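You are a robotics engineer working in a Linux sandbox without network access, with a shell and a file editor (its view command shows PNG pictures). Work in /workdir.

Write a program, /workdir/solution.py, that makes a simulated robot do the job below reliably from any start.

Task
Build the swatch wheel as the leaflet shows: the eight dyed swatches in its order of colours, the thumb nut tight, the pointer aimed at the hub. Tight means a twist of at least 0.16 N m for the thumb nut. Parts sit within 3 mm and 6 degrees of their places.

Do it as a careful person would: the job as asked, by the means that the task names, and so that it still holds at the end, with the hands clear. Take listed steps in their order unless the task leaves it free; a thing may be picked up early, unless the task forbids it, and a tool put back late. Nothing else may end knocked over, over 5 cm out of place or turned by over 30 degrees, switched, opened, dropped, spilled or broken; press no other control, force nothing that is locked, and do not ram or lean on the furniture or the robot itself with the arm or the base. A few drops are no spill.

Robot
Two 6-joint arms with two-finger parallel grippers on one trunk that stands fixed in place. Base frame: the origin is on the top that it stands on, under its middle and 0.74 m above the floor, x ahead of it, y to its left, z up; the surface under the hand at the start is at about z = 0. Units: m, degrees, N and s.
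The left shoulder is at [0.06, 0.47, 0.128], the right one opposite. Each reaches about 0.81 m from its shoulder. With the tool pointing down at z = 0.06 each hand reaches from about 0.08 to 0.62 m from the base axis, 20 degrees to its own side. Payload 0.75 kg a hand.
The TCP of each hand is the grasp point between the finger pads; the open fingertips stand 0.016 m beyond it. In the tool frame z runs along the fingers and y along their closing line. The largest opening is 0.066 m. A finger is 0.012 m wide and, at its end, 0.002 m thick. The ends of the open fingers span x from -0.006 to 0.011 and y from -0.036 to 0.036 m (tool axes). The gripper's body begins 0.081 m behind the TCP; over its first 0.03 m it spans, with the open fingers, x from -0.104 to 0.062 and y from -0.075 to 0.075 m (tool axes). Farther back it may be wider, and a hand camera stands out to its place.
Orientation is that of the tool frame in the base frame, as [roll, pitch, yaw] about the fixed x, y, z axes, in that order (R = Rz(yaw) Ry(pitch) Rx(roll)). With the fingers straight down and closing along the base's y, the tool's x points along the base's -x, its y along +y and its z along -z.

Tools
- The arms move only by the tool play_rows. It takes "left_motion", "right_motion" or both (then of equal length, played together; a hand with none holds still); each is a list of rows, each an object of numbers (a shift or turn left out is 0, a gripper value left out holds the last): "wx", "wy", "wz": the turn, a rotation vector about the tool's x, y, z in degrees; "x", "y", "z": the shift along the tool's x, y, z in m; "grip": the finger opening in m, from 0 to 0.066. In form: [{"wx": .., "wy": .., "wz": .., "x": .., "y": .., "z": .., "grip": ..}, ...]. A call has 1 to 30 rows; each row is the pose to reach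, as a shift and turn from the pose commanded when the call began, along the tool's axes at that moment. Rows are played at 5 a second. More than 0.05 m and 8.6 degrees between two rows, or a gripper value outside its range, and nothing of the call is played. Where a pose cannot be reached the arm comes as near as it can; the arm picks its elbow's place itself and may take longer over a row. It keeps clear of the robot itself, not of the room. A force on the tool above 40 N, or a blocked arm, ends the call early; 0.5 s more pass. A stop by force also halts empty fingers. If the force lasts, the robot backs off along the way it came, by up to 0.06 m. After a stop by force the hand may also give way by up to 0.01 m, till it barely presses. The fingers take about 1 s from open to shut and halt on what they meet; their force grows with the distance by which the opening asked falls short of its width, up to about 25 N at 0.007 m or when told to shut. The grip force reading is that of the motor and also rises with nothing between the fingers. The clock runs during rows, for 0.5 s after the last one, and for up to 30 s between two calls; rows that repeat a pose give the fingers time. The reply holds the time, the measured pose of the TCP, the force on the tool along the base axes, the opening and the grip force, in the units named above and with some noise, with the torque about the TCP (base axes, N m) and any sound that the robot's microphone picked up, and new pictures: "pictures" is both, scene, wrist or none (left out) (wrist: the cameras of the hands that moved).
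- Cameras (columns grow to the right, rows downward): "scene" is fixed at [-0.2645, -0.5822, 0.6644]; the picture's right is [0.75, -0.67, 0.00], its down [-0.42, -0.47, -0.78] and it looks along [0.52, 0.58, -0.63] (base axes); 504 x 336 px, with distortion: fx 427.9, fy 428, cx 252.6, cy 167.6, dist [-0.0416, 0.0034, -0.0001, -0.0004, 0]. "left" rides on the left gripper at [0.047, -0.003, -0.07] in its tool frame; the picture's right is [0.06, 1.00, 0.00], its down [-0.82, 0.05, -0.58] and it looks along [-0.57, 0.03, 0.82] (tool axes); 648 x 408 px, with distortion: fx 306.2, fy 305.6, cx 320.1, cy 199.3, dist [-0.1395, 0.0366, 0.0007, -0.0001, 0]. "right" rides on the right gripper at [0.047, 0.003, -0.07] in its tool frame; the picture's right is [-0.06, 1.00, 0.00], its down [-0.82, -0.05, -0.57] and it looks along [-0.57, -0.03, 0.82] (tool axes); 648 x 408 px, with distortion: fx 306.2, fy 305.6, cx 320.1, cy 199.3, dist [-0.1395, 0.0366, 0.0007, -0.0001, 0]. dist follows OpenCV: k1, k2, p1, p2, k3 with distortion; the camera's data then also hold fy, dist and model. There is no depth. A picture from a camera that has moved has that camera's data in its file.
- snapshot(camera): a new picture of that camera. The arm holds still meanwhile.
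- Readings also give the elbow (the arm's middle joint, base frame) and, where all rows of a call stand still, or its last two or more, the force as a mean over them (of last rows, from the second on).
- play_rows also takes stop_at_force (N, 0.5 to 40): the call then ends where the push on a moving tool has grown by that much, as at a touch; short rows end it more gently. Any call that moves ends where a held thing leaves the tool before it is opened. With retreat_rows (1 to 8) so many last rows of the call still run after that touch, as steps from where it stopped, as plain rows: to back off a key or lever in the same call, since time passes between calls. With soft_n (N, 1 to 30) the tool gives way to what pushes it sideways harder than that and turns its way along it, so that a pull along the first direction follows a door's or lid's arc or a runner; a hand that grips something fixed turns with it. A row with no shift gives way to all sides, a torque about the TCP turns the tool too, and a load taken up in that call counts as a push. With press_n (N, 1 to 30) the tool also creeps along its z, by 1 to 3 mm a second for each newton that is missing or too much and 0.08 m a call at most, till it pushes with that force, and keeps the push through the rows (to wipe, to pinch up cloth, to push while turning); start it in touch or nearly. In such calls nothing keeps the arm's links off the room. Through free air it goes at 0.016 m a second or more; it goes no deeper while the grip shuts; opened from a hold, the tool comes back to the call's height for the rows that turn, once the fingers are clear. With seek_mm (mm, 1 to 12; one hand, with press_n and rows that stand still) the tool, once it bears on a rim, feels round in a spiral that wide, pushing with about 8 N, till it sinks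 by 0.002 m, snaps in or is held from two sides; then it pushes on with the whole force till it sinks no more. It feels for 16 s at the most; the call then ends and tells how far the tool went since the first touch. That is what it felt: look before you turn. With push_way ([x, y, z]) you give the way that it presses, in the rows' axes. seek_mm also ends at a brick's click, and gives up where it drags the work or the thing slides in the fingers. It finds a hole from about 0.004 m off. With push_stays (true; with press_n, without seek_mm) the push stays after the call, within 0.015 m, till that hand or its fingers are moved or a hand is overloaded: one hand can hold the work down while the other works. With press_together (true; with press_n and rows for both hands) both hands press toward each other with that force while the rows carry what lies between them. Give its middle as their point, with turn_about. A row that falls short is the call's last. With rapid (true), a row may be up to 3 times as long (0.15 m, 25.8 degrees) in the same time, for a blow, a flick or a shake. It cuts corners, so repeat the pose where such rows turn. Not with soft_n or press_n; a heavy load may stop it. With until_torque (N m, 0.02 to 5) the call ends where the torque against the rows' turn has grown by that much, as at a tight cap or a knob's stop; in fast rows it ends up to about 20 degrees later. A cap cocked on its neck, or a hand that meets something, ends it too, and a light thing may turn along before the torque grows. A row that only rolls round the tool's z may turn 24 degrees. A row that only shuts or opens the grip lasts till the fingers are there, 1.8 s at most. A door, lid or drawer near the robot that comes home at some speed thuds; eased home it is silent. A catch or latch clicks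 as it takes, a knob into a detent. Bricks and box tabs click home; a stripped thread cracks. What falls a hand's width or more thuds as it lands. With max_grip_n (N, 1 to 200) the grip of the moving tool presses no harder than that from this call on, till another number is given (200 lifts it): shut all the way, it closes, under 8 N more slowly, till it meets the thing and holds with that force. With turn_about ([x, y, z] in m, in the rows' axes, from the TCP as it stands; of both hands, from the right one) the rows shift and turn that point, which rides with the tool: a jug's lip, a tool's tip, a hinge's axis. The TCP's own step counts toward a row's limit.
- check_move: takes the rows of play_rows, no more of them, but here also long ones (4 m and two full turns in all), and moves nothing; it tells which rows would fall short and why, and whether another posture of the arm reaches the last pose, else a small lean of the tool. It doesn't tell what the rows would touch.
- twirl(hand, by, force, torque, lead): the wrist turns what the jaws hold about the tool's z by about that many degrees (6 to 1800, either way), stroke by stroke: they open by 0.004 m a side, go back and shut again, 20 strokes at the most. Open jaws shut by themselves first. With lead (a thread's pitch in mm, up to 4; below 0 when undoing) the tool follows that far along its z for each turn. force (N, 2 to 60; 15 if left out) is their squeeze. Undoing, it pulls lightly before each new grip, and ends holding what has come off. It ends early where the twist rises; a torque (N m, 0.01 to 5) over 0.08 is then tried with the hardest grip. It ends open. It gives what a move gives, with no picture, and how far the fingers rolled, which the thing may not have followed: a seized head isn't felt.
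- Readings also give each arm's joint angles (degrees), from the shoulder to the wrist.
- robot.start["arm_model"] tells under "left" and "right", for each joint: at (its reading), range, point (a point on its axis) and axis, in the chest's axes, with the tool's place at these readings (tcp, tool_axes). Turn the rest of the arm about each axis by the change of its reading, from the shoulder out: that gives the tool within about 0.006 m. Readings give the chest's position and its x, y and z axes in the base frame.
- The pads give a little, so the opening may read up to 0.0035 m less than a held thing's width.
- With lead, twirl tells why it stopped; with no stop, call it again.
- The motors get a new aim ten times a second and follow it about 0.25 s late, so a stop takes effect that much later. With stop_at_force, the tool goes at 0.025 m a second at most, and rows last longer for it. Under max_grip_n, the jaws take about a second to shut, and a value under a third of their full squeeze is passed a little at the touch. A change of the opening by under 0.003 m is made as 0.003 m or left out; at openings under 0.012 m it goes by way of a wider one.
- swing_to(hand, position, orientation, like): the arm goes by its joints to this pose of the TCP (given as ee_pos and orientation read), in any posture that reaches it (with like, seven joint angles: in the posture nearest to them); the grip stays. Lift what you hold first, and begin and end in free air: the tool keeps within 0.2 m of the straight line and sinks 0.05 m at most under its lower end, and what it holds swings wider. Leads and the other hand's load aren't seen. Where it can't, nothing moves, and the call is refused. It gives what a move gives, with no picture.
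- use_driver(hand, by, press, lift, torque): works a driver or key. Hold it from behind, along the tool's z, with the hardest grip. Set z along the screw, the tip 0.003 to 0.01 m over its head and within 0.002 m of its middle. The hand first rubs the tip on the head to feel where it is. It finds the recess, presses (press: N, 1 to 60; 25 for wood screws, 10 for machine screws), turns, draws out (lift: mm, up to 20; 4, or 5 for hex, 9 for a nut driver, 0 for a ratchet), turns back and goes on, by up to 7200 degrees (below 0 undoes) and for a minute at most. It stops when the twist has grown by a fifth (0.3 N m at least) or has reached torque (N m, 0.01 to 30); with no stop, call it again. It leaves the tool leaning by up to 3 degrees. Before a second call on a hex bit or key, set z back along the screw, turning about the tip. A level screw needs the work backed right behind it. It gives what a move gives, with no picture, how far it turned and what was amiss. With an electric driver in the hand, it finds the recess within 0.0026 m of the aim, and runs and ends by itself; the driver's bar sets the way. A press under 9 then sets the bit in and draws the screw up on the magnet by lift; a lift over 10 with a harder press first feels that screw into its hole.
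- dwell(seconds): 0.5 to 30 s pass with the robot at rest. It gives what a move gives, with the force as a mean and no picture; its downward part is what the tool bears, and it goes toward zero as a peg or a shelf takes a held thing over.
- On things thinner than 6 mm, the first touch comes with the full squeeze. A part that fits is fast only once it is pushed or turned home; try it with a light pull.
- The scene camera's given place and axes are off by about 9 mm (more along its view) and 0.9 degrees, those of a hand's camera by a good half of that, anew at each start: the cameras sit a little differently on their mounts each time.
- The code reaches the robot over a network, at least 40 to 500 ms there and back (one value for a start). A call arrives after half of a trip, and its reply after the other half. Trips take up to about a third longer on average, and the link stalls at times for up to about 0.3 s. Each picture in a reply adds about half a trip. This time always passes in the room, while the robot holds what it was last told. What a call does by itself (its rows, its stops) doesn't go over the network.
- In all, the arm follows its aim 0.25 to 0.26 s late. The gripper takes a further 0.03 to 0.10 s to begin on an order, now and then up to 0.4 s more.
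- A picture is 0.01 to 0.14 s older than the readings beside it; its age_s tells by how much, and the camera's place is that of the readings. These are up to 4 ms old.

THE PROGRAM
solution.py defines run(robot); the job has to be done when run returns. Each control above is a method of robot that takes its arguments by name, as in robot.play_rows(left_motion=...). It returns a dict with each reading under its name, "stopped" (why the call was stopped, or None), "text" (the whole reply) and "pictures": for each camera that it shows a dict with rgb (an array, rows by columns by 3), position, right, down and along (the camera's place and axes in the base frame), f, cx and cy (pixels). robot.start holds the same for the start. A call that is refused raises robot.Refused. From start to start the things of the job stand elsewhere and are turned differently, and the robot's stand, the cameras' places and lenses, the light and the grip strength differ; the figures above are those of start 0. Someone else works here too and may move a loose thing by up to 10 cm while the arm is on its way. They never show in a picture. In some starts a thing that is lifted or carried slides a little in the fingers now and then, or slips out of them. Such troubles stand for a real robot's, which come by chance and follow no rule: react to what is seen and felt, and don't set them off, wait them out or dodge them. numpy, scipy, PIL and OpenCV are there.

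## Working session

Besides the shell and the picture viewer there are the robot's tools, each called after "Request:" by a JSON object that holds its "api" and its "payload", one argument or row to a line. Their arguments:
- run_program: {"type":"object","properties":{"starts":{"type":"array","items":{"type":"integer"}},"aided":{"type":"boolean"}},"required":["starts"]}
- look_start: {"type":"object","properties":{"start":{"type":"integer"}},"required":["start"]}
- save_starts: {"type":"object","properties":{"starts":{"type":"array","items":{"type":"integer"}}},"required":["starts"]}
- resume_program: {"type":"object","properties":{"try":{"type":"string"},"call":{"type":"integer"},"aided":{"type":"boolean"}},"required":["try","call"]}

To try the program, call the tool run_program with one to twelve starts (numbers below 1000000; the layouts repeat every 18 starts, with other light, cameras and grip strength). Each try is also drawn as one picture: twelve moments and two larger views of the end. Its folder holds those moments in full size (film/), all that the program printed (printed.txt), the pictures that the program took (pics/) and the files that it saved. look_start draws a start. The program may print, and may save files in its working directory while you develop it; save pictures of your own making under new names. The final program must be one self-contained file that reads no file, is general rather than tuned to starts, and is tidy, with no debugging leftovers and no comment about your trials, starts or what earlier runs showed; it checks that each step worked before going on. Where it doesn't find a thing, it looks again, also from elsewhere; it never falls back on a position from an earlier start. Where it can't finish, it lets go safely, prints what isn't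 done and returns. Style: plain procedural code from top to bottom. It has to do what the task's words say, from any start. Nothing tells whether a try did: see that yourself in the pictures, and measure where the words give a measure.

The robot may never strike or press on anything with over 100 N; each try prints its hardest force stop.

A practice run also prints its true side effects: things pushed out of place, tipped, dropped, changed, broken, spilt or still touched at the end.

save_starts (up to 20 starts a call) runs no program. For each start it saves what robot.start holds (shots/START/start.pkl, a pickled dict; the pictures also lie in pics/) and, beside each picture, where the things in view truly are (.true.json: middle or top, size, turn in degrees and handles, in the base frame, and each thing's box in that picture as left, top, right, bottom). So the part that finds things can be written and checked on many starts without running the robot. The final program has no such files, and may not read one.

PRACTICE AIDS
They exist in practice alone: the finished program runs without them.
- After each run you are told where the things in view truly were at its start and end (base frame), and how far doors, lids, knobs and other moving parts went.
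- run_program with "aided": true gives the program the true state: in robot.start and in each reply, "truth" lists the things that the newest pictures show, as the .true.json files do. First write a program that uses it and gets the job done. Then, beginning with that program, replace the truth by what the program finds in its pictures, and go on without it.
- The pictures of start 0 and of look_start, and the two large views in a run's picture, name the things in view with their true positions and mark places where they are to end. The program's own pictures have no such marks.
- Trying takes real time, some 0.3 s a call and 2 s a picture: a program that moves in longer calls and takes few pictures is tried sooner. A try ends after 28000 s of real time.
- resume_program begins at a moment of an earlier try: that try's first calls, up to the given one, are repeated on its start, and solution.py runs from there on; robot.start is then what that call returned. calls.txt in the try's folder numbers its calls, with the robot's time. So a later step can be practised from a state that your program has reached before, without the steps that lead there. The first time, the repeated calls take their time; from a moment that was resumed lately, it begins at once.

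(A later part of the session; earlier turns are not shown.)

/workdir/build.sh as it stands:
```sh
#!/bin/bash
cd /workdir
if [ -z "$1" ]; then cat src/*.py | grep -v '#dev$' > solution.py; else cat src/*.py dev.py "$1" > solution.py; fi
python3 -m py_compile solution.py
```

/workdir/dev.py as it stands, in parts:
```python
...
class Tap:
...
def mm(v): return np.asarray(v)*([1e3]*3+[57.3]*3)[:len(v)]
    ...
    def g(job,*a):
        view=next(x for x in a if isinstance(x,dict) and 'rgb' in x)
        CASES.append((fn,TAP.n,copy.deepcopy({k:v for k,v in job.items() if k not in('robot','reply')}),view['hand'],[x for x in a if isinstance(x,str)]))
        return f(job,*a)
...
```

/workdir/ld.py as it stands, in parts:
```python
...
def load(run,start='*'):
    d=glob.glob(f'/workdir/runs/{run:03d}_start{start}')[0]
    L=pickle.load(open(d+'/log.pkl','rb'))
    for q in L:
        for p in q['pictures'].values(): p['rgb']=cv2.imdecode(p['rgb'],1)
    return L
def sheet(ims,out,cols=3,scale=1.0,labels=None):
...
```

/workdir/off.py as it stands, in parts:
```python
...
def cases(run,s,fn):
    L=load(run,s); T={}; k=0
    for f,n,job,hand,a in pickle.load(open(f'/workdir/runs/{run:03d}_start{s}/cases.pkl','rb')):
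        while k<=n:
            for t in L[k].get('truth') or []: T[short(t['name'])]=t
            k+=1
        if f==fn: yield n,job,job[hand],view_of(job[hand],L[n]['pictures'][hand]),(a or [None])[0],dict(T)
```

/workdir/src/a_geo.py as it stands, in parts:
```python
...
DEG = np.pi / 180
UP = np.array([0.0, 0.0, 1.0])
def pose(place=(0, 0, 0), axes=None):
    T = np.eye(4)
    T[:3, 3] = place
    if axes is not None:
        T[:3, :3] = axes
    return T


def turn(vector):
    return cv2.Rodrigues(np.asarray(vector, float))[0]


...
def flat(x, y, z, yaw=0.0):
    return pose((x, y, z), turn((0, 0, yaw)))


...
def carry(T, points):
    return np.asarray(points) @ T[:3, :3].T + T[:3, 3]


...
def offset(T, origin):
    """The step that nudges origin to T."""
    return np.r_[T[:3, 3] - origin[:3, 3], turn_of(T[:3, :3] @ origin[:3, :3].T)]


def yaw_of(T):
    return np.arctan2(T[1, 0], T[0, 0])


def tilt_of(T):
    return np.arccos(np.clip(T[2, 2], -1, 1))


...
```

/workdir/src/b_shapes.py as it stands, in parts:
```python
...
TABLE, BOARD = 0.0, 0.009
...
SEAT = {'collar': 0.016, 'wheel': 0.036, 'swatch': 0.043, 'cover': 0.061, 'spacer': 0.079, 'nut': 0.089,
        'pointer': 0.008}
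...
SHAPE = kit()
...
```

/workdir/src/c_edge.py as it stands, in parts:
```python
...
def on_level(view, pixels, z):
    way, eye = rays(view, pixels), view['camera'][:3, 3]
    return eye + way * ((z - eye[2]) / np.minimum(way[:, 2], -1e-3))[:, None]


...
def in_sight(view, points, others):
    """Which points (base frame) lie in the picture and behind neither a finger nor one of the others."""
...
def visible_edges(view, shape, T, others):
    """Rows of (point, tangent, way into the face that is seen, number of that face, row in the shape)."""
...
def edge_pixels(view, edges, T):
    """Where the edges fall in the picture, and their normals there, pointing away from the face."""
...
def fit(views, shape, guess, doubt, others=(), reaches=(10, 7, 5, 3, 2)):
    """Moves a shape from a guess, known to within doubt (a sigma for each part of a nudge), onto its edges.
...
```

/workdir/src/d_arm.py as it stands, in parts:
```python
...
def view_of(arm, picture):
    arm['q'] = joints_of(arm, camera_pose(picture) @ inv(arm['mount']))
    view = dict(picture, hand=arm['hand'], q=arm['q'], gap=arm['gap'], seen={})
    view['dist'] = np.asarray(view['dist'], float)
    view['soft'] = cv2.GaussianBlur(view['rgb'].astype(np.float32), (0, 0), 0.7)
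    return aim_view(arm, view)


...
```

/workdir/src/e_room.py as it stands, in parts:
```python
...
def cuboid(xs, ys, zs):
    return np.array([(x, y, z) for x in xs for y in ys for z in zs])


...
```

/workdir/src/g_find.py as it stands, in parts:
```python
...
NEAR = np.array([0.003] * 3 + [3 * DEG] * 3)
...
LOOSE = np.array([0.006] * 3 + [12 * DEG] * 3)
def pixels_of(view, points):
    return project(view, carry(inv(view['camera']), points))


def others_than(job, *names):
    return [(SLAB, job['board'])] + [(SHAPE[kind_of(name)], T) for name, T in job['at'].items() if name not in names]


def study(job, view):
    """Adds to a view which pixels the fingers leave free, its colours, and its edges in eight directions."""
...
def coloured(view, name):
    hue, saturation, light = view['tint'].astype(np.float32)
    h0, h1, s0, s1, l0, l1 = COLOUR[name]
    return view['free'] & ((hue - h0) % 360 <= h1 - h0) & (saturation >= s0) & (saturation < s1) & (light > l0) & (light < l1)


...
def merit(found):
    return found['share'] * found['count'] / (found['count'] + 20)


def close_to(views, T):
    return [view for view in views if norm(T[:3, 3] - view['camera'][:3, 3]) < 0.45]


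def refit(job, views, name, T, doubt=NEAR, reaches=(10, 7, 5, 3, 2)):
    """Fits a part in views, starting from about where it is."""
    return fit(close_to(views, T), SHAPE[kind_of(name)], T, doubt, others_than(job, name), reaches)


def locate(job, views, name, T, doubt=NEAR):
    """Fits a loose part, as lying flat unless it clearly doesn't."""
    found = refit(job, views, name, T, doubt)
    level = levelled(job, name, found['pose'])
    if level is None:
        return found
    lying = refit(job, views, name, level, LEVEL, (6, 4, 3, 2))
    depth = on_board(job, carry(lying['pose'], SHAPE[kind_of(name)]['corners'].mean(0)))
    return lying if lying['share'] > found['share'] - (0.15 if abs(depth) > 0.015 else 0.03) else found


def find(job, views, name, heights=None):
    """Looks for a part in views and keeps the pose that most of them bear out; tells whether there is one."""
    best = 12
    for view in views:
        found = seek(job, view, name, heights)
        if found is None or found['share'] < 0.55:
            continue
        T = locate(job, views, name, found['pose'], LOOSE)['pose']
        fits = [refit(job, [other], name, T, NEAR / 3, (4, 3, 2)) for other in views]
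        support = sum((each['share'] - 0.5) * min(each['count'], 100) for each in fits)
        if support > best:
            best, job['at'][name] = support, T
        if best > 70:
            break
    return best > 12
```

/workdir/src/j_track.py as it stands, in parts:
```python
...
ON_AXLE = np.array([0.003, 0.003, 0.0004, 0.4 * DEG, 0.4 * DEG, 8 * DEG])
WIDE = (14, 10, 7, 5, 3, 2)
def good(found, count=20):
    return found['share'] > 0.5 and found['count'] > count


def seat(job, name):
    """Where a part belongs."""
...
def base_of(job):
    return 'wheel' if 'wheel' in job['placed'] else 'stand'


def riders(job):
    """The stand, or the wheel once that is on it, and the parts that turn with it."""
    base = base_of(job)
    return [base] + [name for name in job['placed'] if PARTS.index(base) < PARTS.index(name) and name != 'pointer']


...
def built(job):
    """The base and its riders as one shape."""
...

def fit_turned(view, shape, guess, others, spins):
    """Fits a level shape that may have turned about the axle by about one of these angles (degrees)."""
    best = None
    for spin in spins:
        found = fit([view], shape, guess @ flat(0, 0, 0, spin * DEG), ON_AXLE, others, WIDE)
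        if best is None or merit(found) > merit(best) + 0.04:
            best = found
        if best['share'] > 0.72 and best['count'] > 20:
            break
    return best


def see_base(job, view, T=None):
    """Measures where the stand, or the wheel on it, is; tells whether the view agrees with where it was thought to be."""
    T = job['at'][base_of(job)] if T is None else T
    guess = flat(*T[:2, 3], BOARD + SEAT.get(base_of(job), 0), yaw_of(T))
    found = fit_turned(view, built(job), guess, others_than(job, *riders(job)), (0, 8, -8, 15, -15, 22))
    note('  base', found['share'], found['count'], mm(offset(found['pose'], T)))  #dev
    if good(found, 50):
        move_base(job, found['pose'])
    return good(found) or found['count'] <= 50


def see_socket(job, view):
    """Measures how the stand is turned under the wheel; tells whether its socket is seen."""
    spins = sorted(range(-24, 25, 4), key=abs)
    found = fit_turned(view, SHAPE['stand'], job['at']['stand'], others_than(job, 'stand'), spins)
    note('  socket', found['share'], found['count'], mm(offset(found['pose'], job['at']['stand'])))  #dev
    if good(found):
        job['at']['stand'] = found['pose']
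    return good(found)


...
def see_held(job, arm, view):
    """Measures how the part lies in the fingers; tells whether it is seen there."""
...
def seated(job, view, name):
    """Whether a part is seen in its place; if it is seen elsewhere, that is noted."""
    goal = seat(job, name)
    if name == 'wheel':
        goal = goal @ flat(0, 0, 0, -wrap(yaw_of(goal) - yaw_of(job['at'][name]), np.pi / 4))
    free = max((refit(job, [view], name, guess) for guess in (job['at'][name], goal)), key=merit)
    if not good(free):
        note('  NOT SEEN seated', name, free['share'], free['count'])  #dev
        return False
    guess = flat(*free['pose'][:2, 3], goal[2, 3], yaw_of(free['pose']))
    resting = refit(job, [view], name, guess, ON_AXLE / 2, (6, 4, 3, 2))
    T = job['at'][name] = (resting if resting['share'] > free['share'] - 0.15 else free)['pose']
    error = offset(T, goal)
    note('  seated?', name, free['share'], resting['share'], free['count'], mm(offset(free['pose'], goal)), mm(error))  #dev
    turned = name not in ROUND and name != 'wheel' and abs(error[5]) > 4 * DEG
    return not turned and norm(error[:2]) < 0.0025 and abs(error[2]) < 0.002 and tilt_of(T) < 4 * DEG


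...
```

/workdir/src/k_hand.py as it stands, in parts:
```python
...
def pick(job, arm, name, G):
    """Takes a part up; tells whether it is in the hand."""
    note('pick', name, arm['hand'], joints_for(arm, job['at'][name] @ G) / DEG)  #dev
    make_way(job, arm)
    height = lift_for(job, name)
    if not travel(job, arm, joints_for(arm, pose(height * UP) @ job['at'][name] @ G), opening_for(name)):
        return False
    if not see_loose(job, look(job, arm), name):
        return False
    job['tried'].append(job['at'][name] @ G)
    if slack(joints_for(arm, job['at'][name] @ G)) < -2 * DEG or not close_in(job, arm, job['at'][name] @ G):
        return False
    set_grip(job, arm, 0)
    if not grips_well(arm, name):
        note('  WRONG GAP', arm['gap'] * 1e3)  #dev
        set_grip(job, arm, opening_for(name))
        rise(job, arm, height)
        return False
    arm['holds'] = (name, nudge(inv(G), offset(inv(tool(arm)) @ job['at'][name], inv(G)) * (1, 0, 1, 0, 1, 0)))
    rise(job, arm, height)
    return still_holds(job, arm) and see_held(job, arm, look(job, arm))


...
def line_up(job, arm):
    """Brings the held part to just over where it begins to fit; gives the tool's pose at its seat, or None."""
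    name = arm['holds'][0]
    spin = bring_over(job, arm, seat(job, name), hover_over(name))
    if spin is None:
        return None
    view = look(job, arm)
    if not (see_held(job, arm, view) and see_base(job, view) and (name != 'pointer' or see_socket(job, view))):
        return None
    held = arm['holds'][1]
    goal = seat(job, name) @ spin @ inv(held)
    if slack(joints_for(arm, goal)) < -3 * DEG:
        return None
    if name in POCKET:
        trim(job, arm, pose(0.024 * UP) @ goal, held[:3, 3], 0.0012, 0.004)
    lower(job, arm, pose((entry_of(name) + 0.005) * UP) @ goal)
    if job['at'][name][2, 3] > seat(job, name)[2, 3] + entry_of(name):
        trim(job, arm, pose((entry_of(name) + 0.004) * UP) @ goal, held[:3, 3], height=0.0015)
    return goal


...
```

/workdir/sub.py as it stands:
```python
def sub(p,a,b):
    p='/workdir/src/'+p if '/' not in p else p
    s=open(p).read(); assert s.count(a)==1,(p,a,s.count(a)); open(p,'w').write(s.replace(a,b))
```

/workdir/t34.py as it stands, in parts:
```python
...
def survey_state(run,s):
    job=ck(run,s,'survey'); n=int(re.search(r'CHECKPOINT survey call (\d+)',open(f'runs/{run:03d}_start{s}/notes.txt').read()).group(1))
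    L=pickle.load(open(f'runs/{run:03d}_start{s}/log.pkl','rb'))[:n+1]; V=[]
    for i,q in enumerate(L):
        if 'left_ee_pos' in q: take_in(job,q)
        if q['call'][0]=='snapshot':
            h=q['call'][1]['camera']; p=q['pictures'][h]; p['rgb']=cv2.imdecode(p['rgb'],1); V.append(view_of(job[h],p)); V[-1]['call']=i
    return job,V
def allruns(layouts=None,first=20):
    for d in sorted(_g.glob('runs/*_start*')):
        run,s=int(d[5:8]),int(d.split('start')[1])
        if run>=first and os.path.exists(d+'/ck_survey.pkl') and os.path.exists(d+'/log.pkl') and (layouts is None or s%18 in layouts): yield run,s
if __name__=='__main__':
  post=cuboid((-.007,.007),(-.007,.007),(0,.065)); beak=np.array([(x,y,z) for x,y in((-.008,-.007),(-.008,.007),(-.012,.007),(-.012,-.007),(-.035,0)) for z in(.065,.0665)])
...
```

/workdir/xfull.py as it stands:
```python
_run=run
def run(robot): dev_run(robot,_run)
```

View /workdir/tmp/pv.png

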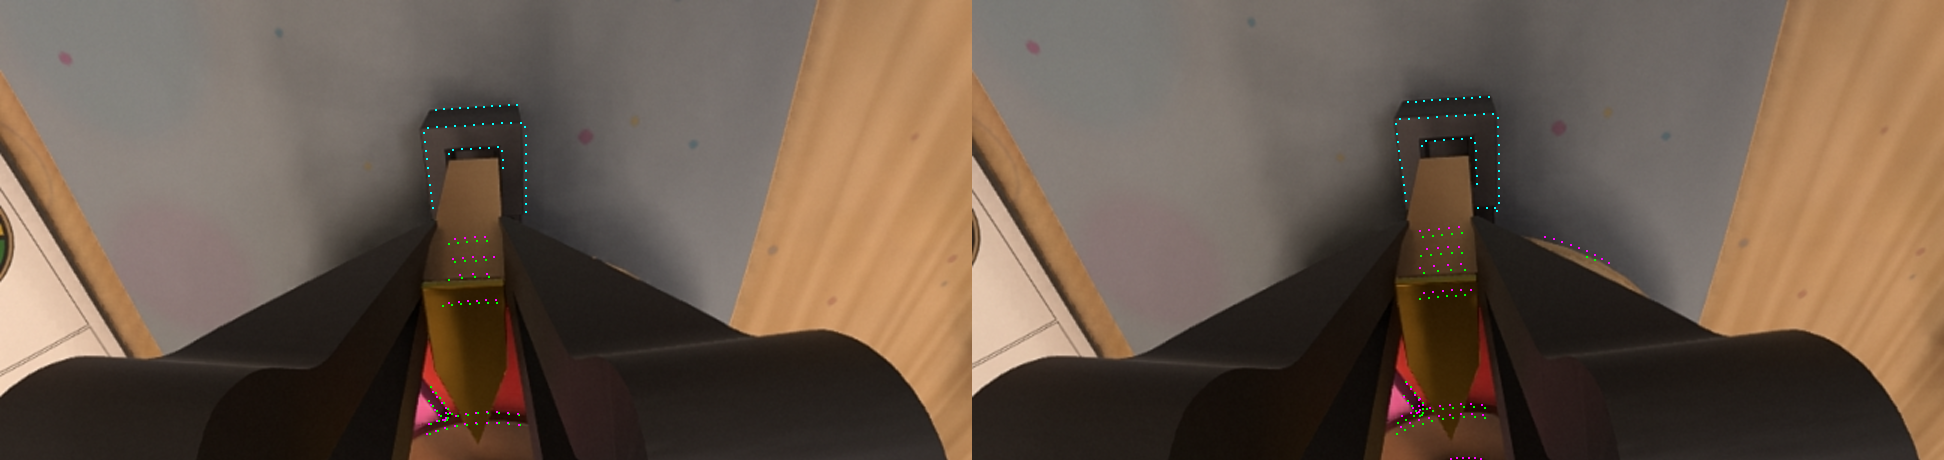

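```bash
cd /workdir; cat > tmp_e.py <<'EOF'
from sub import sub
sub('j_track.py', '''def fit_turned(view, shape, guess, others, spins):
    """Fits a level shape that may have turned about the axle by about one of these angles (degrees)."""
    best = None
    for spin in spins:
        found = fit([view], shape, guess @ flat(0, 0, 0, spin * DEG), ON_AXLE, others, WIDE)
''', '''def fit_level(view, shape, guesses, others):
    """Fits a level shape from one guess after another, till it fits well."""
    best = None
    for guess in guesses:
        found = fit([view], shape, guess, ON_AXLE, others, WIDE)
''')
sub('j_track.py', '''    guess = flat(*T[:2, 3], BOARD + SEAT.get(base_of(job), 0), yaw_of(T))
    found = fit_turned(view, built(job), guess, others_than(job, *riders(job)), (0, 8, -8, 15, -15, 22))
''', '''    guesses = [flat(*T[:2, 3], BOARD + SEAT.get(base_of(job), 0), yaw_of(T) + spin * DEG) for spin in (0, 8, -8, 15, -15, 22)]
    found = fit_level(view, built(job), guesses, others_than(job, *riders(job)))
''')
sub('j_track.py', '''    spins = sorted(range(-24, 25, 4), key=abs)
    found = fit_turned(view, SHAPE['stand'], job['at']['stand'], others_than(job, 'stand'), spins)
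''', '''    guesses = [job['at']['stand'] @ flat(0, 0, 0, spin * DEG) @ flat(shift, 0, 0)
               for spin in sorted(range(-24, 25, 4), key=abs) for shift in (0, 0.003, -0.003)]
    found = fit_level(view, SHAPE['stand'], guesses, others_than(job, 'stand'))
''')
sub('k_hand.py', '''    if not (see_held(job, arm, view) and see_base(job, view) and (name != 'pointer' or see_socket(job, view))):
''', '''    if not (see_held(job, arm, view) and (see_socket if name == 'pointer' else see_base)(job, view)):
''')
sub('g_find.py', '''def locate(job, views, name, T, doubt=NEAR):
    """Fits a loose part, as lying flat unless it clearly doesn't."""
    found = refit(job, views, name, T, doubt)
''', '''def brass_at_beak(job, view, T):
    """How many brass-coloured pixels a view has where the beak of a pointer at T stands out from its post."""
    corners = carry(T, SHAPE['pointer']['corners'])
    if not in_sight(view, corners, []).any():
        return 0
    study(job, view)
    post, blade = (cv2.convexHull(part.round().astype(np.int32)) for part in np.split(pixels_of(view, corners), [8]))
    mask = cv2.dilate(cv2.fillConvexPoly(np.zeros(view['free'].shape, np.uint8), blade, 1), np.ones((3, 3)))
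    mask = cv2.fillConvexPoly(cv2.fillConvexPoly(mask, post, 0), post, 0).astype(bool) & coloured(view, 'pointer')
    pixels = np.argwhere(mask)[:, ::-1]
    return len(pixels) and in_sight(view, on_level(view, pixels, BOARD), others_than(job, 'pointer')).sum()


def beak_shown(job, views, T):
    """The pointer's post looks alike from four sides and both ends: gives the turn of it that has its beak on brass."""
    ends = (T, T @ pose(SHAPE['pointer']['height'] * UP, turn((np.pi, 0, 0))))
    turns = [end @ flat(0, 0, 0, k * np.pi / 2) for end in ends for k in range(4)]
    brass = np.array([sum(brass_at_beak(job, view, P) for view in close_to(views, T)) for P in turns])
    return turns[brass.argmax()] if brass.max() > 2 * brass[0] + 20 else T


def locate(job, views, name, T, doubt=NEAR):
    """Fits a loose part, as lying flat unless it clearly doesn't."""
    found = refit(job, views, name, T, doubt)
    if name == 'pointer':
        found = refit(job, views, name, beak_shown(job, views, found['pose']))
''')
sub('g_find.py', "cv2.fillConvexPoly(cv2.fillConvexPoly(mask, post, 0), post, 0)", "cv2.fillConvexPoly(mask, post, 0)")
sub('j_track.py', '''    free = max((refit(job, [view], name, guess) for guess in (job['at'][name], goal)), key=merit)
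''', '''    guesses = [job['at'][name], goal] + [goal @ flat(0, 0, 0, k * np.pi / 2) for k in (1, 2, 3) if name == 'pointer']
    free = max((refit(job, [view], name, guess) for guess in guesses), key=merit)
''')
EOF
python3 tmp_e.py; cat > t36.py <<'EOF'
src=open('t34.py').read().split("if __name__")[0]; exec(src)
def note(*a): OUT.append(' '.join(str(np.round(x,2)) if isinstance(x,(float,np.ndarray,np.floating)) else str(x) for x in a))
for run,s in allruns():
    if not os.path.exists(f'runs/{run:03d}_start{s}/cases.pkl'): continue
    C=pickle.load(open(f'runs/{run:03d}_start{s}/cases.pkl','rb')); L=pickle.load(open(f'runs/{run:03d}_start{s}/log.pkl','rb'))
    socks={n for f,n,*_ in C if f=='see_socket'}; o=[]
    def V(job,hand,n):
        p=dict(L[n]['pictures'][hand]); p['rgb']=cv2.imdecode(p['rgb'],1); return view_of(job[hand],p)
    for f,n,job,hand,a in C:
        job.setdefault('tried',[])
        if f=='see_base' and n in socks:
            OUT.clear(); see_socket(job,V(job,hand,n)); w=OUT[-1].replace('[',' ').split(); o.append(f'sock{n}:{w[1][:4]}/{w[2]}({w[3]},{w[4]})')
        if f=='see_loose' and a==['pointer']:
            v=V(job,hand,n); T=job['at']['pointer']; T=refit(job,[v],'pointer',T)['pose']
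            ends=(T,T@pose(.0665*UP,turn((np.pi,0,0)))); b=[brass_at_beak(job,v,e@flat(0,0,0,k*np.pi/2)) for e in ends for k in range(4)]
            o.append(f'L{n}:{b[0]}/{max(b[1:])}'+('!!' if max(b)>2*b[0]+20 else ''))
        if f=='seated' and a==['pointer']:
            v=V(job,hand,n); g=seat(job,'pointer'); m=[merit(refit(job,[v],'pointer',g@flat(0,0,0,k*np.pi/2))) for k in range(4)]
            o.append(f'S{n}:{m[0]:.2f}/{max(m[1:]):.2f}')
    print(run,s,' '.join(o))
EOF
python3 t36.py
```

```text
20 1 
20 10 
20 15 L453:109/632!! L468:0/0 L470:1588/115 sock480:0.94/52(-0.58,0.03) S488:0.79/0.43 S491:0.80/0.41
20 3 
20 7 
21 1 L427:1337/120 sock436:0.92/61(0.63,0.44) S445:0.80/0.49 S448:0.67/0.59
21 10 L424:406/182 L439:224/141 L442:1838/158 L462:0/55!! L466:1750/146 L486:0/59!! L490:1737/137 L511:0/56!! L515:69/11 L530:0/0 L534:80/14 L552:0/0 L556:1793/131 L572:0/0 L574:0/3 L578:0/0 L593:0/0 L595:84/84 L610:662/469 L612:1172/104 sock626:0.92/58(-0.95,-0.26) S638:0.77/0.52 S641:0.66/0.60
21 16 L442:207/170 L456:515/432 L458:1160/85 sock467:0.91/58(-0.7,0.7) S484:0.75/0.35 S487:0.74/0.42
21 3 L487:2119/338 L510:0/0 L516:104/111 L534:129/183 L556:192/852!! L559:283/556 L563:1114/94 sock574:0.89/62(0.64,-0.24) S585:0.78/0.49 S593:0.71/0.50 S596:0.77/0.48
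21 6 L475:2624/340 L494:0/39!! L499:60/6 L511:527/156 L514:2176/168 L535:0/49!! L540:100/31 L562:1056/145 L565:913/130 sock575:0.93/79(0.06,0.06) S585:0.81/0.61 S587:0.65/0.37
21 7 L425:529/178 L439:287/66 L442:1694/71 L465:0/31!! L469:1823/113 L490:0/41!! L494:1812/134 L509:0/0 L513:111/173 L517:91/179 L532:0/0 L536:148/1509!! L540:321/995!! L544:194/1770!!
24 11 L454:1755/152 sock462:0.84/49(-0.15,1.11) S469:0.72/0.49 S472:0.81/0.47
24 12 
24 13 L484:1230/74 sock493:0.89/54(-0.37,0.1) S500:0.76/0.34 S503:0.75/0.43
24 14 L435:920/435 sock442:0.84/24(0.8,-0.08) S452:0.69/0.36 S455:0.78/0.47
24 17 L475:1431/83 sock485:0.94/54(-0.95,-0.25) S492:0.80/0.55 S495:0.72/0.48
24 2 L453:1550/109 sock463:0.91/53(-0.3,0.31) S473:0.76/0.44 S476:0.81/0.54
24 25 L438:805/142 L453:471/40 L455:134/12 L470:10/10 L472:1344/118 sock482:0.91/53(-0.47,0.05) S488:0.75/0.58 S491:0.81/0.45
24 8 L466:1499/111 sock473:0.9/52(0.48,0.53) S484:0.77/0.53 S487:0.80/0.35
24 9 L468:665/447 sock477:1.0/27(0.59,2.27) S488:0.73/0.48 S491:0.79/0.48
25 0 L450:1413/127 sock458:0.87/57(0.23,0.77) S467:0.75/0.44 S470:0.78/0.44
25 12 L469:1404/119 sock479:0.89/54(-0.13,0.7) S488:0.78/0.55 S491:0.79/0.49
25 24 L469:0/460!! L483:2243/200 L487:1029/140 sock498:0.89/76(0.31,0.75) S504:0.81/0.62 S506:0.61/0.00
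25 28 L449:0/594!! L464:2445/247 L466:1483/110 sock475:0.91/53(-0.,0.83) S489:0.78/0.55 S492:0.68/0.55
25 4 L444:1208/115 sock452:0.95/57(0.04,0.14) S459:0.82/0.52 S462:0.83/0.44
25 5 L482:1431/124 sock490:0.92/58(-0.03,-0.12) S496:0.78/0.58 S499:0.78/0.47
26 100 L417:135/291!! L432:2/25!! L434:196/89 sock443:0.83/66(-0.51,1.6) L459:0/0 L463:180/327 L477:223/2 L479:785/314 L494:97/1052!! L498:1077/86 sock506:0.88/54(-0.25,-0.18) S512:0.74/0.41 S515:0.71/0.60
26 101 L444:1510/163 sock452:0.92/52(-0.4,0.77) S461:0.75/0.42 S464:0.74/0.51
26 102 L483:1322/103 sock490:0.94/51(0.19,1.16) S498:0.78/0.61 S501:0.79/0.49
26 103 L449:1230/119 sock457:0.95/55(-0.61,-0.27) S465:0.79/0.52 S468:0.79/0.49
26 104 L461:538/375 sock469:0.87/28(0.53,0.94) S478:0.77/0.51 S481:0.66/0.44
26 105 L431:327/592 L445:77/37 L447:1301/101 sock455:0.92/51(-0.15,0.16) sock466:0.52/59(0.13,-0.17) sock482:0.59/60(-0.02,-1.33) L500:1072/132 L508:1256/123 sock517:0.94/60(0.02,-0.29) S523:0.81/0.51 S526:0.67/0.51
```

```bash
cd /workdir; cat > t37.py <<'EOF'
exec(open('off.py').read())
def note(*a): pass
ims=[];lab=[]
for run,s,n0 in ((25,24,469),(25,28,449),(20,15,453),(26,105,431),(21,10,462),(26,100,463)):
    for n,job,arm,v,name,T in cases(run,s,'see_loose'):
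        if n==n0:
            study(job,v); im=v['rgb'].copy(); m=coloured(v,'pointer'); im2=im.copy(); im2[m]=(255,0,255)
            e=visible_edges(v,SHAPE['pointer'],job['at']['pointer'],[])
            for p in edge_pixels(v,e,job['at']['pointer'])[0].round().astype(int): im[p[1],p[0]]=(0,255,0)
            ims+=[np.hstack([im[:260,170:470],im2[:260,170:470]])]; lab.append(f'{run} {s} {n}')
sheet(ims,'tmp/pv.png',3,1,lab)
EOF
python3 t37.py
```

```text
(no output)
```

View /workdir/tmp/pv.png

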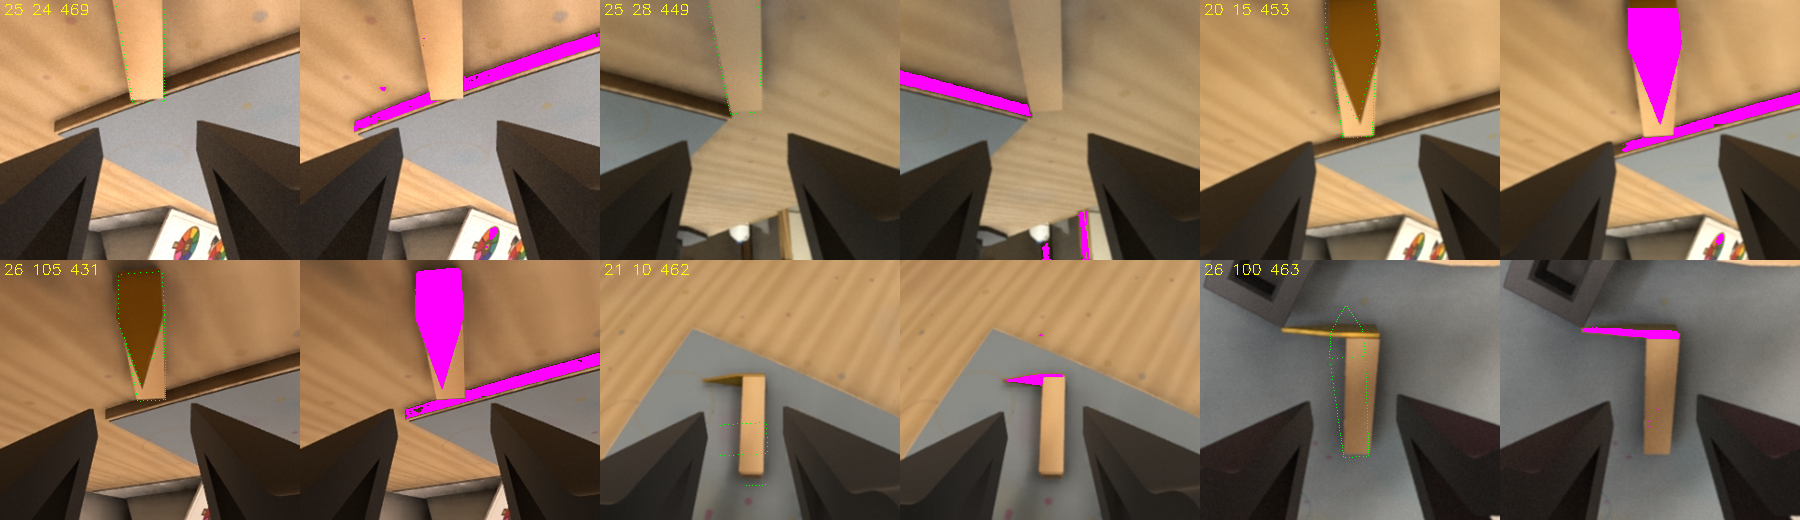

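```bash
cd /workdir; cat > tmp_e.py <<'EOF'
from sub import sub
sub('g_find.py', '''    if name == 'pointer':
        found = refit(job, views, name, beak_shown(job, views, found['pose']))
''', '')
sub('g_find.py', '''        T = locate(job, views, name, found['pose'], LOOSE)['pose']
''', '''        T = locate(job, views, name, found['pose'], LOOSE)['pose']
        if name == 'pointer':
            T = locate(job, views, name, beak_shown(job, views, T))['pose']
''')
s=open('src/g_find.py').read(); a=s.index('def brass_at_beak'); b=s.index('def beak_shown')
s=s[:a]+'''def brass_at_beak(job, view, T):
    """How many brass-coloured pixels a view has where it would show the beak of a pointer at T."""
    study(job, view)
    beak = cuboid(np.arange(-0.032, -0.009, 0.001), np.arange(-0.006, 0.0061, 0.001), (SHAPE['pointer']['height'],))
    beak = carry(T, beak[np.abs(beak[:, 1]) < 0.3 * (beak[:, 0] + 0.035)])
    post = {'solids': SHAPE['pointer']['solids'][:1]}
    seen = in_sight(view, beak, others_than(job, 'pointer') + [(post, T)])
    x, y = np.unique(pixels_of(view, beak[seen]).round().astype(int), axis=0).T
    return int(cv2.dilate(coloured(view, 'pointer').astype(np.uint8), np.ones((2, 2)))[y, x].sum())


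'''+s[b:]
open('src/g_find.py','w').write(s)
sub('g_find.py', "brass.max() > 2 * brass[0] + 20", "brass.max() > 1.5 * brass[0] + 8")
sub('j_track.py', "for shift in (0, 0.003, -0.003)]", "for shift in (0, 0.003, -0.003, 0.006, -0.006)]")
sub('j_track.py', '''    if good(found):
        job['at']['stand'] = found['pose']
    return good(found)
''', '''    seen = good(found) and found['share'] > 0.65
    if seen:
        job['at']['stand'] = found['pose']
    return seen
''')
EOF
python3 tmp_e.py; cat > t38.py <<'EOF'
src=open('t34.py').read().split("if __name__")[0]; exec(src)
for run,s in allruns():
    job,V=survey_state(run,s)
    if 'pointer' not in job['at']: print(run,s,'none'); continue
    T=job['at']['pointer']; V=close_to(V,T); ends=(T,T@pose(.0665*UP,turn((np.pi,0,0))))
    B=np.array([[brass_at_beak(job,v,e@flat(0,0,0,k*np.pi/2)) for e in ends for k in range(4)] for v in V]); b=B.sum(0)
    bad=[(int(r[b.argmax()]),int(r.max())) for r in B if r.max()>1.5*r[b.argmax()]+8]
    del job['at']['pointer']; t=time.time(); ok=find(job,sorted(V,key=lambda v:v['hand']=='left'),'pointer')
    print(run,s,f't{tilt_of(T)/DEG:.0f}',b,bad,ok and mm(offset(job['at']['pointer'],T)).round(0))
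EOF
python3 t38.py
```

```text
20 1 t0 [695 233   4   2   0   0   0  61] [] [-0.  0.  0. -0.  0. -0.]
20 10 t90 [137  36   0   0   3   0   0   0] [] [ 0.  0.  0. -0.  0. -0.]
20 15 t90 [249   0   0  12   0   0   7   5] [] [-0.  0.  0.  0.  0.  0.]
20 3 t90 [145  33   0   6   0   0   1   0] [] [-0.  0.  0.  0. -0.  0.]
20 6 t90 [410   1   1  33  14   3   0  13] [] [-0. -0. -0. -0. -0.  0.]
20 7 t90 [254  12   4  27   5   0   0   0] [] [-0. -0.  0. -0. -0.  0.]
21 1 t0 [682 236   9   2   0   0   0  60] [] [-0. -0.  0. -0.  0. -0.]
21 10 t90 [140  33   0   0   3   0   0   0] [] [-0. -0. -0.  0. -0. -0.]
21 16 t90 [345   4   3   0   6   7   1   0] [] [-0. -0.  0. -0.  0.  0.]
21 3 t90 [175  29   0   6   0   0   2   0] [] [ 0.  0. -0.  0.  0. -0.]
21 6 t90 [388   1   1  32  15   1   1   1] [] [-0. -0.  0. -0. -0.  0.]
21 7 t90 [252  13   6  28   3   0   0   0] [] [-0. -0. -0.  0.  0.  0.]
24 11 t0 [147   0  19 126   0   0   0   0] [(0, 126)] [ 0. -0.  0. -0.  0.  0.]
24 12 t0 [818  74   6  12   0  67   0   0] [] [-0.  0.  0.  0.  0.  0.]
24 13 t0 [237   2  34   4   0   0   0   0] [] [ 0. -0.  0. -0. -0.  0.]
24 14 t0 [607  13  12 206   0  60   0   0] [] [ 0. -0.  0.  0.  0.  0.]
24 17 t0 [361 105 147   0   0   0   0   0] [(0, 29), (0, 101)] [ 0. -0. -0. -0. -0. -0.]
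24 2 t0 [637   0 116   0   0  34   0  17] [] [ 0.  0.  0.  0. -0.  0.]
24 25 t90 [238  11   3  20   3   0   0   0] [] [ 0.  0.  0.  0.  0. -0.]
24 8 t0 [356  58  13  16   0   0   0  12] [] [-0. -0.  0. -0.  0. -0.]
24 9 t0 [371  79   0   1  13   0   0  53] [(0, 79)] [ 0.  0. -0.  0. -0. -0.]
25 0 t0 [171   1  18   5   0   0   0   0] [(0, 18)] [-0.  0. -0.  0.  0.  0.]
25 12 t0 [809  73   6   8   0  69   0   0] [] [-0. -0. -0. -0. -0. -0.]
25 24 t90 [319   1   0  17  11   0   0   0] [] [ 0.  0.  0. -0.  0. -0.]
25 28 t90 [144  34   0   0   2   0   0   0] [] [-0. -0. -0.  0.  0. -0.]
25 4 t0 [861 143 186   0   0   0   0  11] [] [ 0. -0. -0. -0. -0.  0.]
25 5 t0 [218  10 156   0   0  19   0  33] [(0, 156)] [0. 0. 0. 0. 0. 0.]
26 100 t90 [  0 117  29   0   0   0   0   2] [] [ 1.  0.  0. 74. 52.  0.]
26 101 t0 [147   0  44  80   0   0   0   0] [(5, 80)] [ 0.  0. -0.  0.  0. -0.]
26 102 t0 [835  70  91   6   0  67   0   0] [] [-0. -0.  0.  0.  0.  0.]
26 103 t0 [419   1  36   5   0   0   0   0] [] [ 0.  0.  0.  0. -0.  0.]
26 104 t0 [723   9   4 186   0  52   0   0] [] [-0.  0.  0.  0. -0. -0.]
26 105 t90 [269   0   0  10   0   0   8   4] [] [-0. -0. -0.  0. -0.  0.]
```

```bash
cd /workdir; awk '/^\[(23[89]|24[0-9]|25[0-9]|26[0-9]) /' runs/026_start104/notes.txt | cut -c1-150 | grep -v truth; echo; awk '/^\[(9[0-9]|10[0-9]|11[0-3]) /' runs/026_start103/notes.txt | cut -c1-150| grep -v truth; echo; awk '/^\[(9[7-9]|10[0-9]|11[0-9]) /' runs/026_start102/notes.txt | cut -c1-150| grep -v truth
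```

```text
[238 551s]     lower [-0.19  1.07  1.17  0.26  0.04 -0.11] [1.2 0.7 2.3]
[239 552s]     trim 1 [ 0.41 -0.36  0.07 -0.24  0.07 -0.12]
[242 556s]   held blue 0.70291847 0.8342847 72 [ 0.16 -0.25 -0.09 -0.04  0.08 -0.09] gap 53.30
[242 556s] put blue 1.04 [ 63.55  40.8   57.44   8.97  76.69 132.87]
[244 564s]   held blue 0.8349463 1.0 73 [ 0.13  0.04 -0.08  0.07  0.83  0.1 ] gap 53.30
[244 564s]   base 0.81492984 291 [ 0.16  0.11 -0.04 -0.14  0.44 -0.24]
[245 565s]     trim 1 [ 0.51 -0.94 -1.38  0.71  0.52 -0.07]
[246 567s]     lower [ 1.36 -0.98  0.41  0.03  0.07  0.02] [0.4 0.8 2.2]
[247 568s]     trim 1 [ 0.29 -0.49  0.87  0.03  0.38 -0.04]
[248 570s]     lower [ 1.78  0.75  5.26  0.33 -0.14 -0.07] [0.7 0.8 6.1]
[249 574s]     circle 2.00 [ 1.76  1.46  5.    0.49 -0.29 -0.1 ]
[250 578s]     circle 3.00 [ 1.56  1.44  4.78  0.54 -0.17  0.02]
[251 582s]     circle 4.00 [ 2.36  1.85  4.87  0.54 -0.17  0.01]
[252 584s] put blue 1.01 [ 63.68  41.69  55.66   8.57  78.38 133.41]
[254 586s]   held blue 0.8372341 1.0 74 [ 0.06  0.02 -0.08  0.16  0.23  0.06] gap 53.30
[254 586s]   base 0.84084415 290 [ 0.54 -0.3  -0.07  0.02 -0.11 -2.88]
[255 588s]     trim 1 [ 0.73 -0.06 -0.21 -0.37  0.05  0.05]
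[256 590s]     lower [ 0.8   0.22  1.64 -0.11 -0.07 -0.21] [2.4 6.5 1.1]
[259 593s]     trim 3 [ 0.17  0.48 -0.64 -0.32  0.27 -0.15]
[260 595s]     lower [ 0.43  1.13  5.18  0.32 -0.15  0.04] [3.2 7.4 4.4]
[261 599s]     circle 2.00 [ 1.02  1.83  5.29  0.54 -0.19  0.12]
[262 603s]     circle 3.00 [ 1.02  1.73  5.01  0.66 -0.26  0.12]
[263 607s]     circle 4.00 [-0.48  0.52  0.88 -0.11  0.23  0.11]
[266 611s]   base 0.8321366 352 [-0.03 -0.09  0.16  0.15 -0.15 -1.12]
[266 611s]   seated? blue 1.0 1.0 66 [-0.07  0.43  0.93  2.2   0.08  1.61] [-0.07 -0.32  0.03  0.05 -0.16  1.66]
[266 611s] CHECKPOINT blue call 266
[266 611s] pick teal right [ 48.21  27.12  89.51   1.57  65.48 -37.66]
[268 619s]   loose teal 1.0 88 [-0.18 -1.12  0.26  0.04 -0.01 -0.39]
[269 621s]     lower [-0.3  -0.11  0.71 -0.03 -0.02  0.02] [-0.9  1.1  1.8]
[269 621s]     trim 0 [-0.3  -0.12  0.71 -0.03 -0.02  0.02]

[91 231s]   base 0.68339515 19 [ 0.16 -0.38  0.03  0.    0.07 -0.09]
[91 231s]   seated? wheel 0.87730604 0.8767089 368 [-0.53  0.28 -0.88  0.08 -0.18  0.34] [-0.55  0.34 -0.7   0.09 -0.08  0.3 ]
[91 231s] CHECKPOINT wheel call 91
[91 231s] pick green right [ 59.68 -16.07 150.53 -19.8   41.32  82.89]
[94 241s]   loose green 1.0 83 [-1.37 -0.91  0.32 -0.56  1.16 -0.05]
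[95 243s]     lower [-0.33 -0.46 -0.26 -0.36  0.02  0.09] [-0.5  0.7  1.3]
[95 243s]     trim 0 [-0.33 -0.52 -0.26 -0.36  0.02  0.09]
[96 244s]     lower [ 0.29  0.12 -0.67 -0.3   0.06 -0.31] [0.5 0.7 2.1]
[96 244s]     trim 0 [ 0.28  0.06 -0.17 -0.3   0.06 -0.31]
[99 248s]   held green 0.7114213 0.83321905 77 [-0.26  0.19  0.13 -0.06 -0.41 -0.16] gap 53.40
[99 248s] put green 2.39 [ 68.05  50.31  40.1   -2.85  91.73 -41.85]
[101 253s]   held green 0.744628 0.8798622 75 [ 0.13  0.    0.09 -0.09 -0.3   0.03] gap 53.40
[101 253s]   base 0.89706004 234 [ 0.47 -0.49 -0.21  0.19  0.36  0.3 ]
[102 254s]     trim 1 [-0.33  0.   -0.63 -0.56  0.3   0.04]
[103 256s]     lower [-0.15  0.16 -5.85 -0.61  0.19  0.  ] [4.3 9.4 0.6]
[104 257s]     lower [-0.2   0.12  0.51 -0.09 -0.05  0.02] [ 4.3 11.9  4.2]
[107 260s]   base 0.8813173 304 [ 0.5   0.22 -0.01  0.07 -0.13  0.27]
[107 260s]   seated? green 0.9577465 0.6 71 [ 0.81 -1.08  2.44 -0.92 -3.31 -1.89] [ 0.81 -1.08  2.44 -0.92 -3.31 -1.89]
[107 260s] FAILED TRY green
[110 271s]   base 0.7909199 600 [-0.7   0.71  0.69 -0.19 -0.2  -0.29]
[110 271s]   colours [0. 0. 0. 0. 0. 0. 0. 0.]

[97 224s]   FORGET green
[99 227s] found green None [ 195.97 -314.94    3.58] 10.82
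[99 227s] pick green right [ 55.54 -19.38 152.31  -9.18  39.13 -63.6 ]
[101 232s]   loose green 0.7642573 76 [ 1.33 -1.2  -2.44 -6.98  0.71 -1.49]
[102 234s]     lower [ 1.69  1.25 -0.07  0.16 -0.07 -0.04] [-0.9 -4.1  0.2]
[103 235s]     trim 1 [-0.51  0.61 -0.37 -0.09  0.47 -0.53]
[104 236s]     lower [ 0.85  1.13  0.18  0.31 -0.08  0.1 ] [0.9 0.6 2.7]
[105 238s]     trim 1 [-0.21  0.24  0.38  0.09  0.24 -0.15]
[107 241s]   TEXT play_rows stopped in row 5 (right hand): the held thing left the tool; the commanded pose is now the measured one stopped in row 5 (
[107 241s]   LOST green 0.00
[107 241s]   FORGET green
[108 242s] FAILED TRY green
[111 247s] found green None [ 191.96 -317.1     5.37] 9.07
[111 247s] pick green right [ 58.4  -17.71 150.56 -10.98  42.98 123.73]
[113 252s]   loose green 1.0 87 [ 0.06  1.29 -0.99  0.96 -1.05 -0.26]
[114 254s]     lower [-0.01  0.44 -0.51  0.08  0.01 -0.08] [1.3 0.8 2.2]
[114 254s]     trim 0 [-0.01  0.45 -0.51  0.08  0.01 -0.08]
[115 256s]     lower [ 0.34  0.91  0.56  0.01 -0.02  0.55] [0.3 0.3 2.4]
[116 256s]     trim 1 [-0.54  0.05 -0.43 -0.34  0.35  0.21]
[119 259s]   held green 0.6963404 0.8099708 79 [-1.15  0.24 -0.44 -0.19 -0.22 -0.12] gap 53.40
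[119 259s] put green 1.50 [ 67.6   47.23  44.98   0.58  87.03 -36.78]
```

```bash
cd /workdir; cat > tmp_e.py <<'EOF'
from sub import sub
sub('g_find.py', "        if name == 'pointer':\n            T = locate", "        if name == 'pointer' and tilt_of(T) > 45 * DEG:\n            T = locate")
sub('g_find.py', '''"""The pointer's post looks alike from four sides and both ends: gives the turn of it that has its beak on brass."""''', '''"""A lying pointer's post looks alike from four sides and both ends: gives the turn that has its beak on brass."""''')
EOF
python3 tmp_e.py; ./build.sh xfull.py
```

```text
(no output)
```

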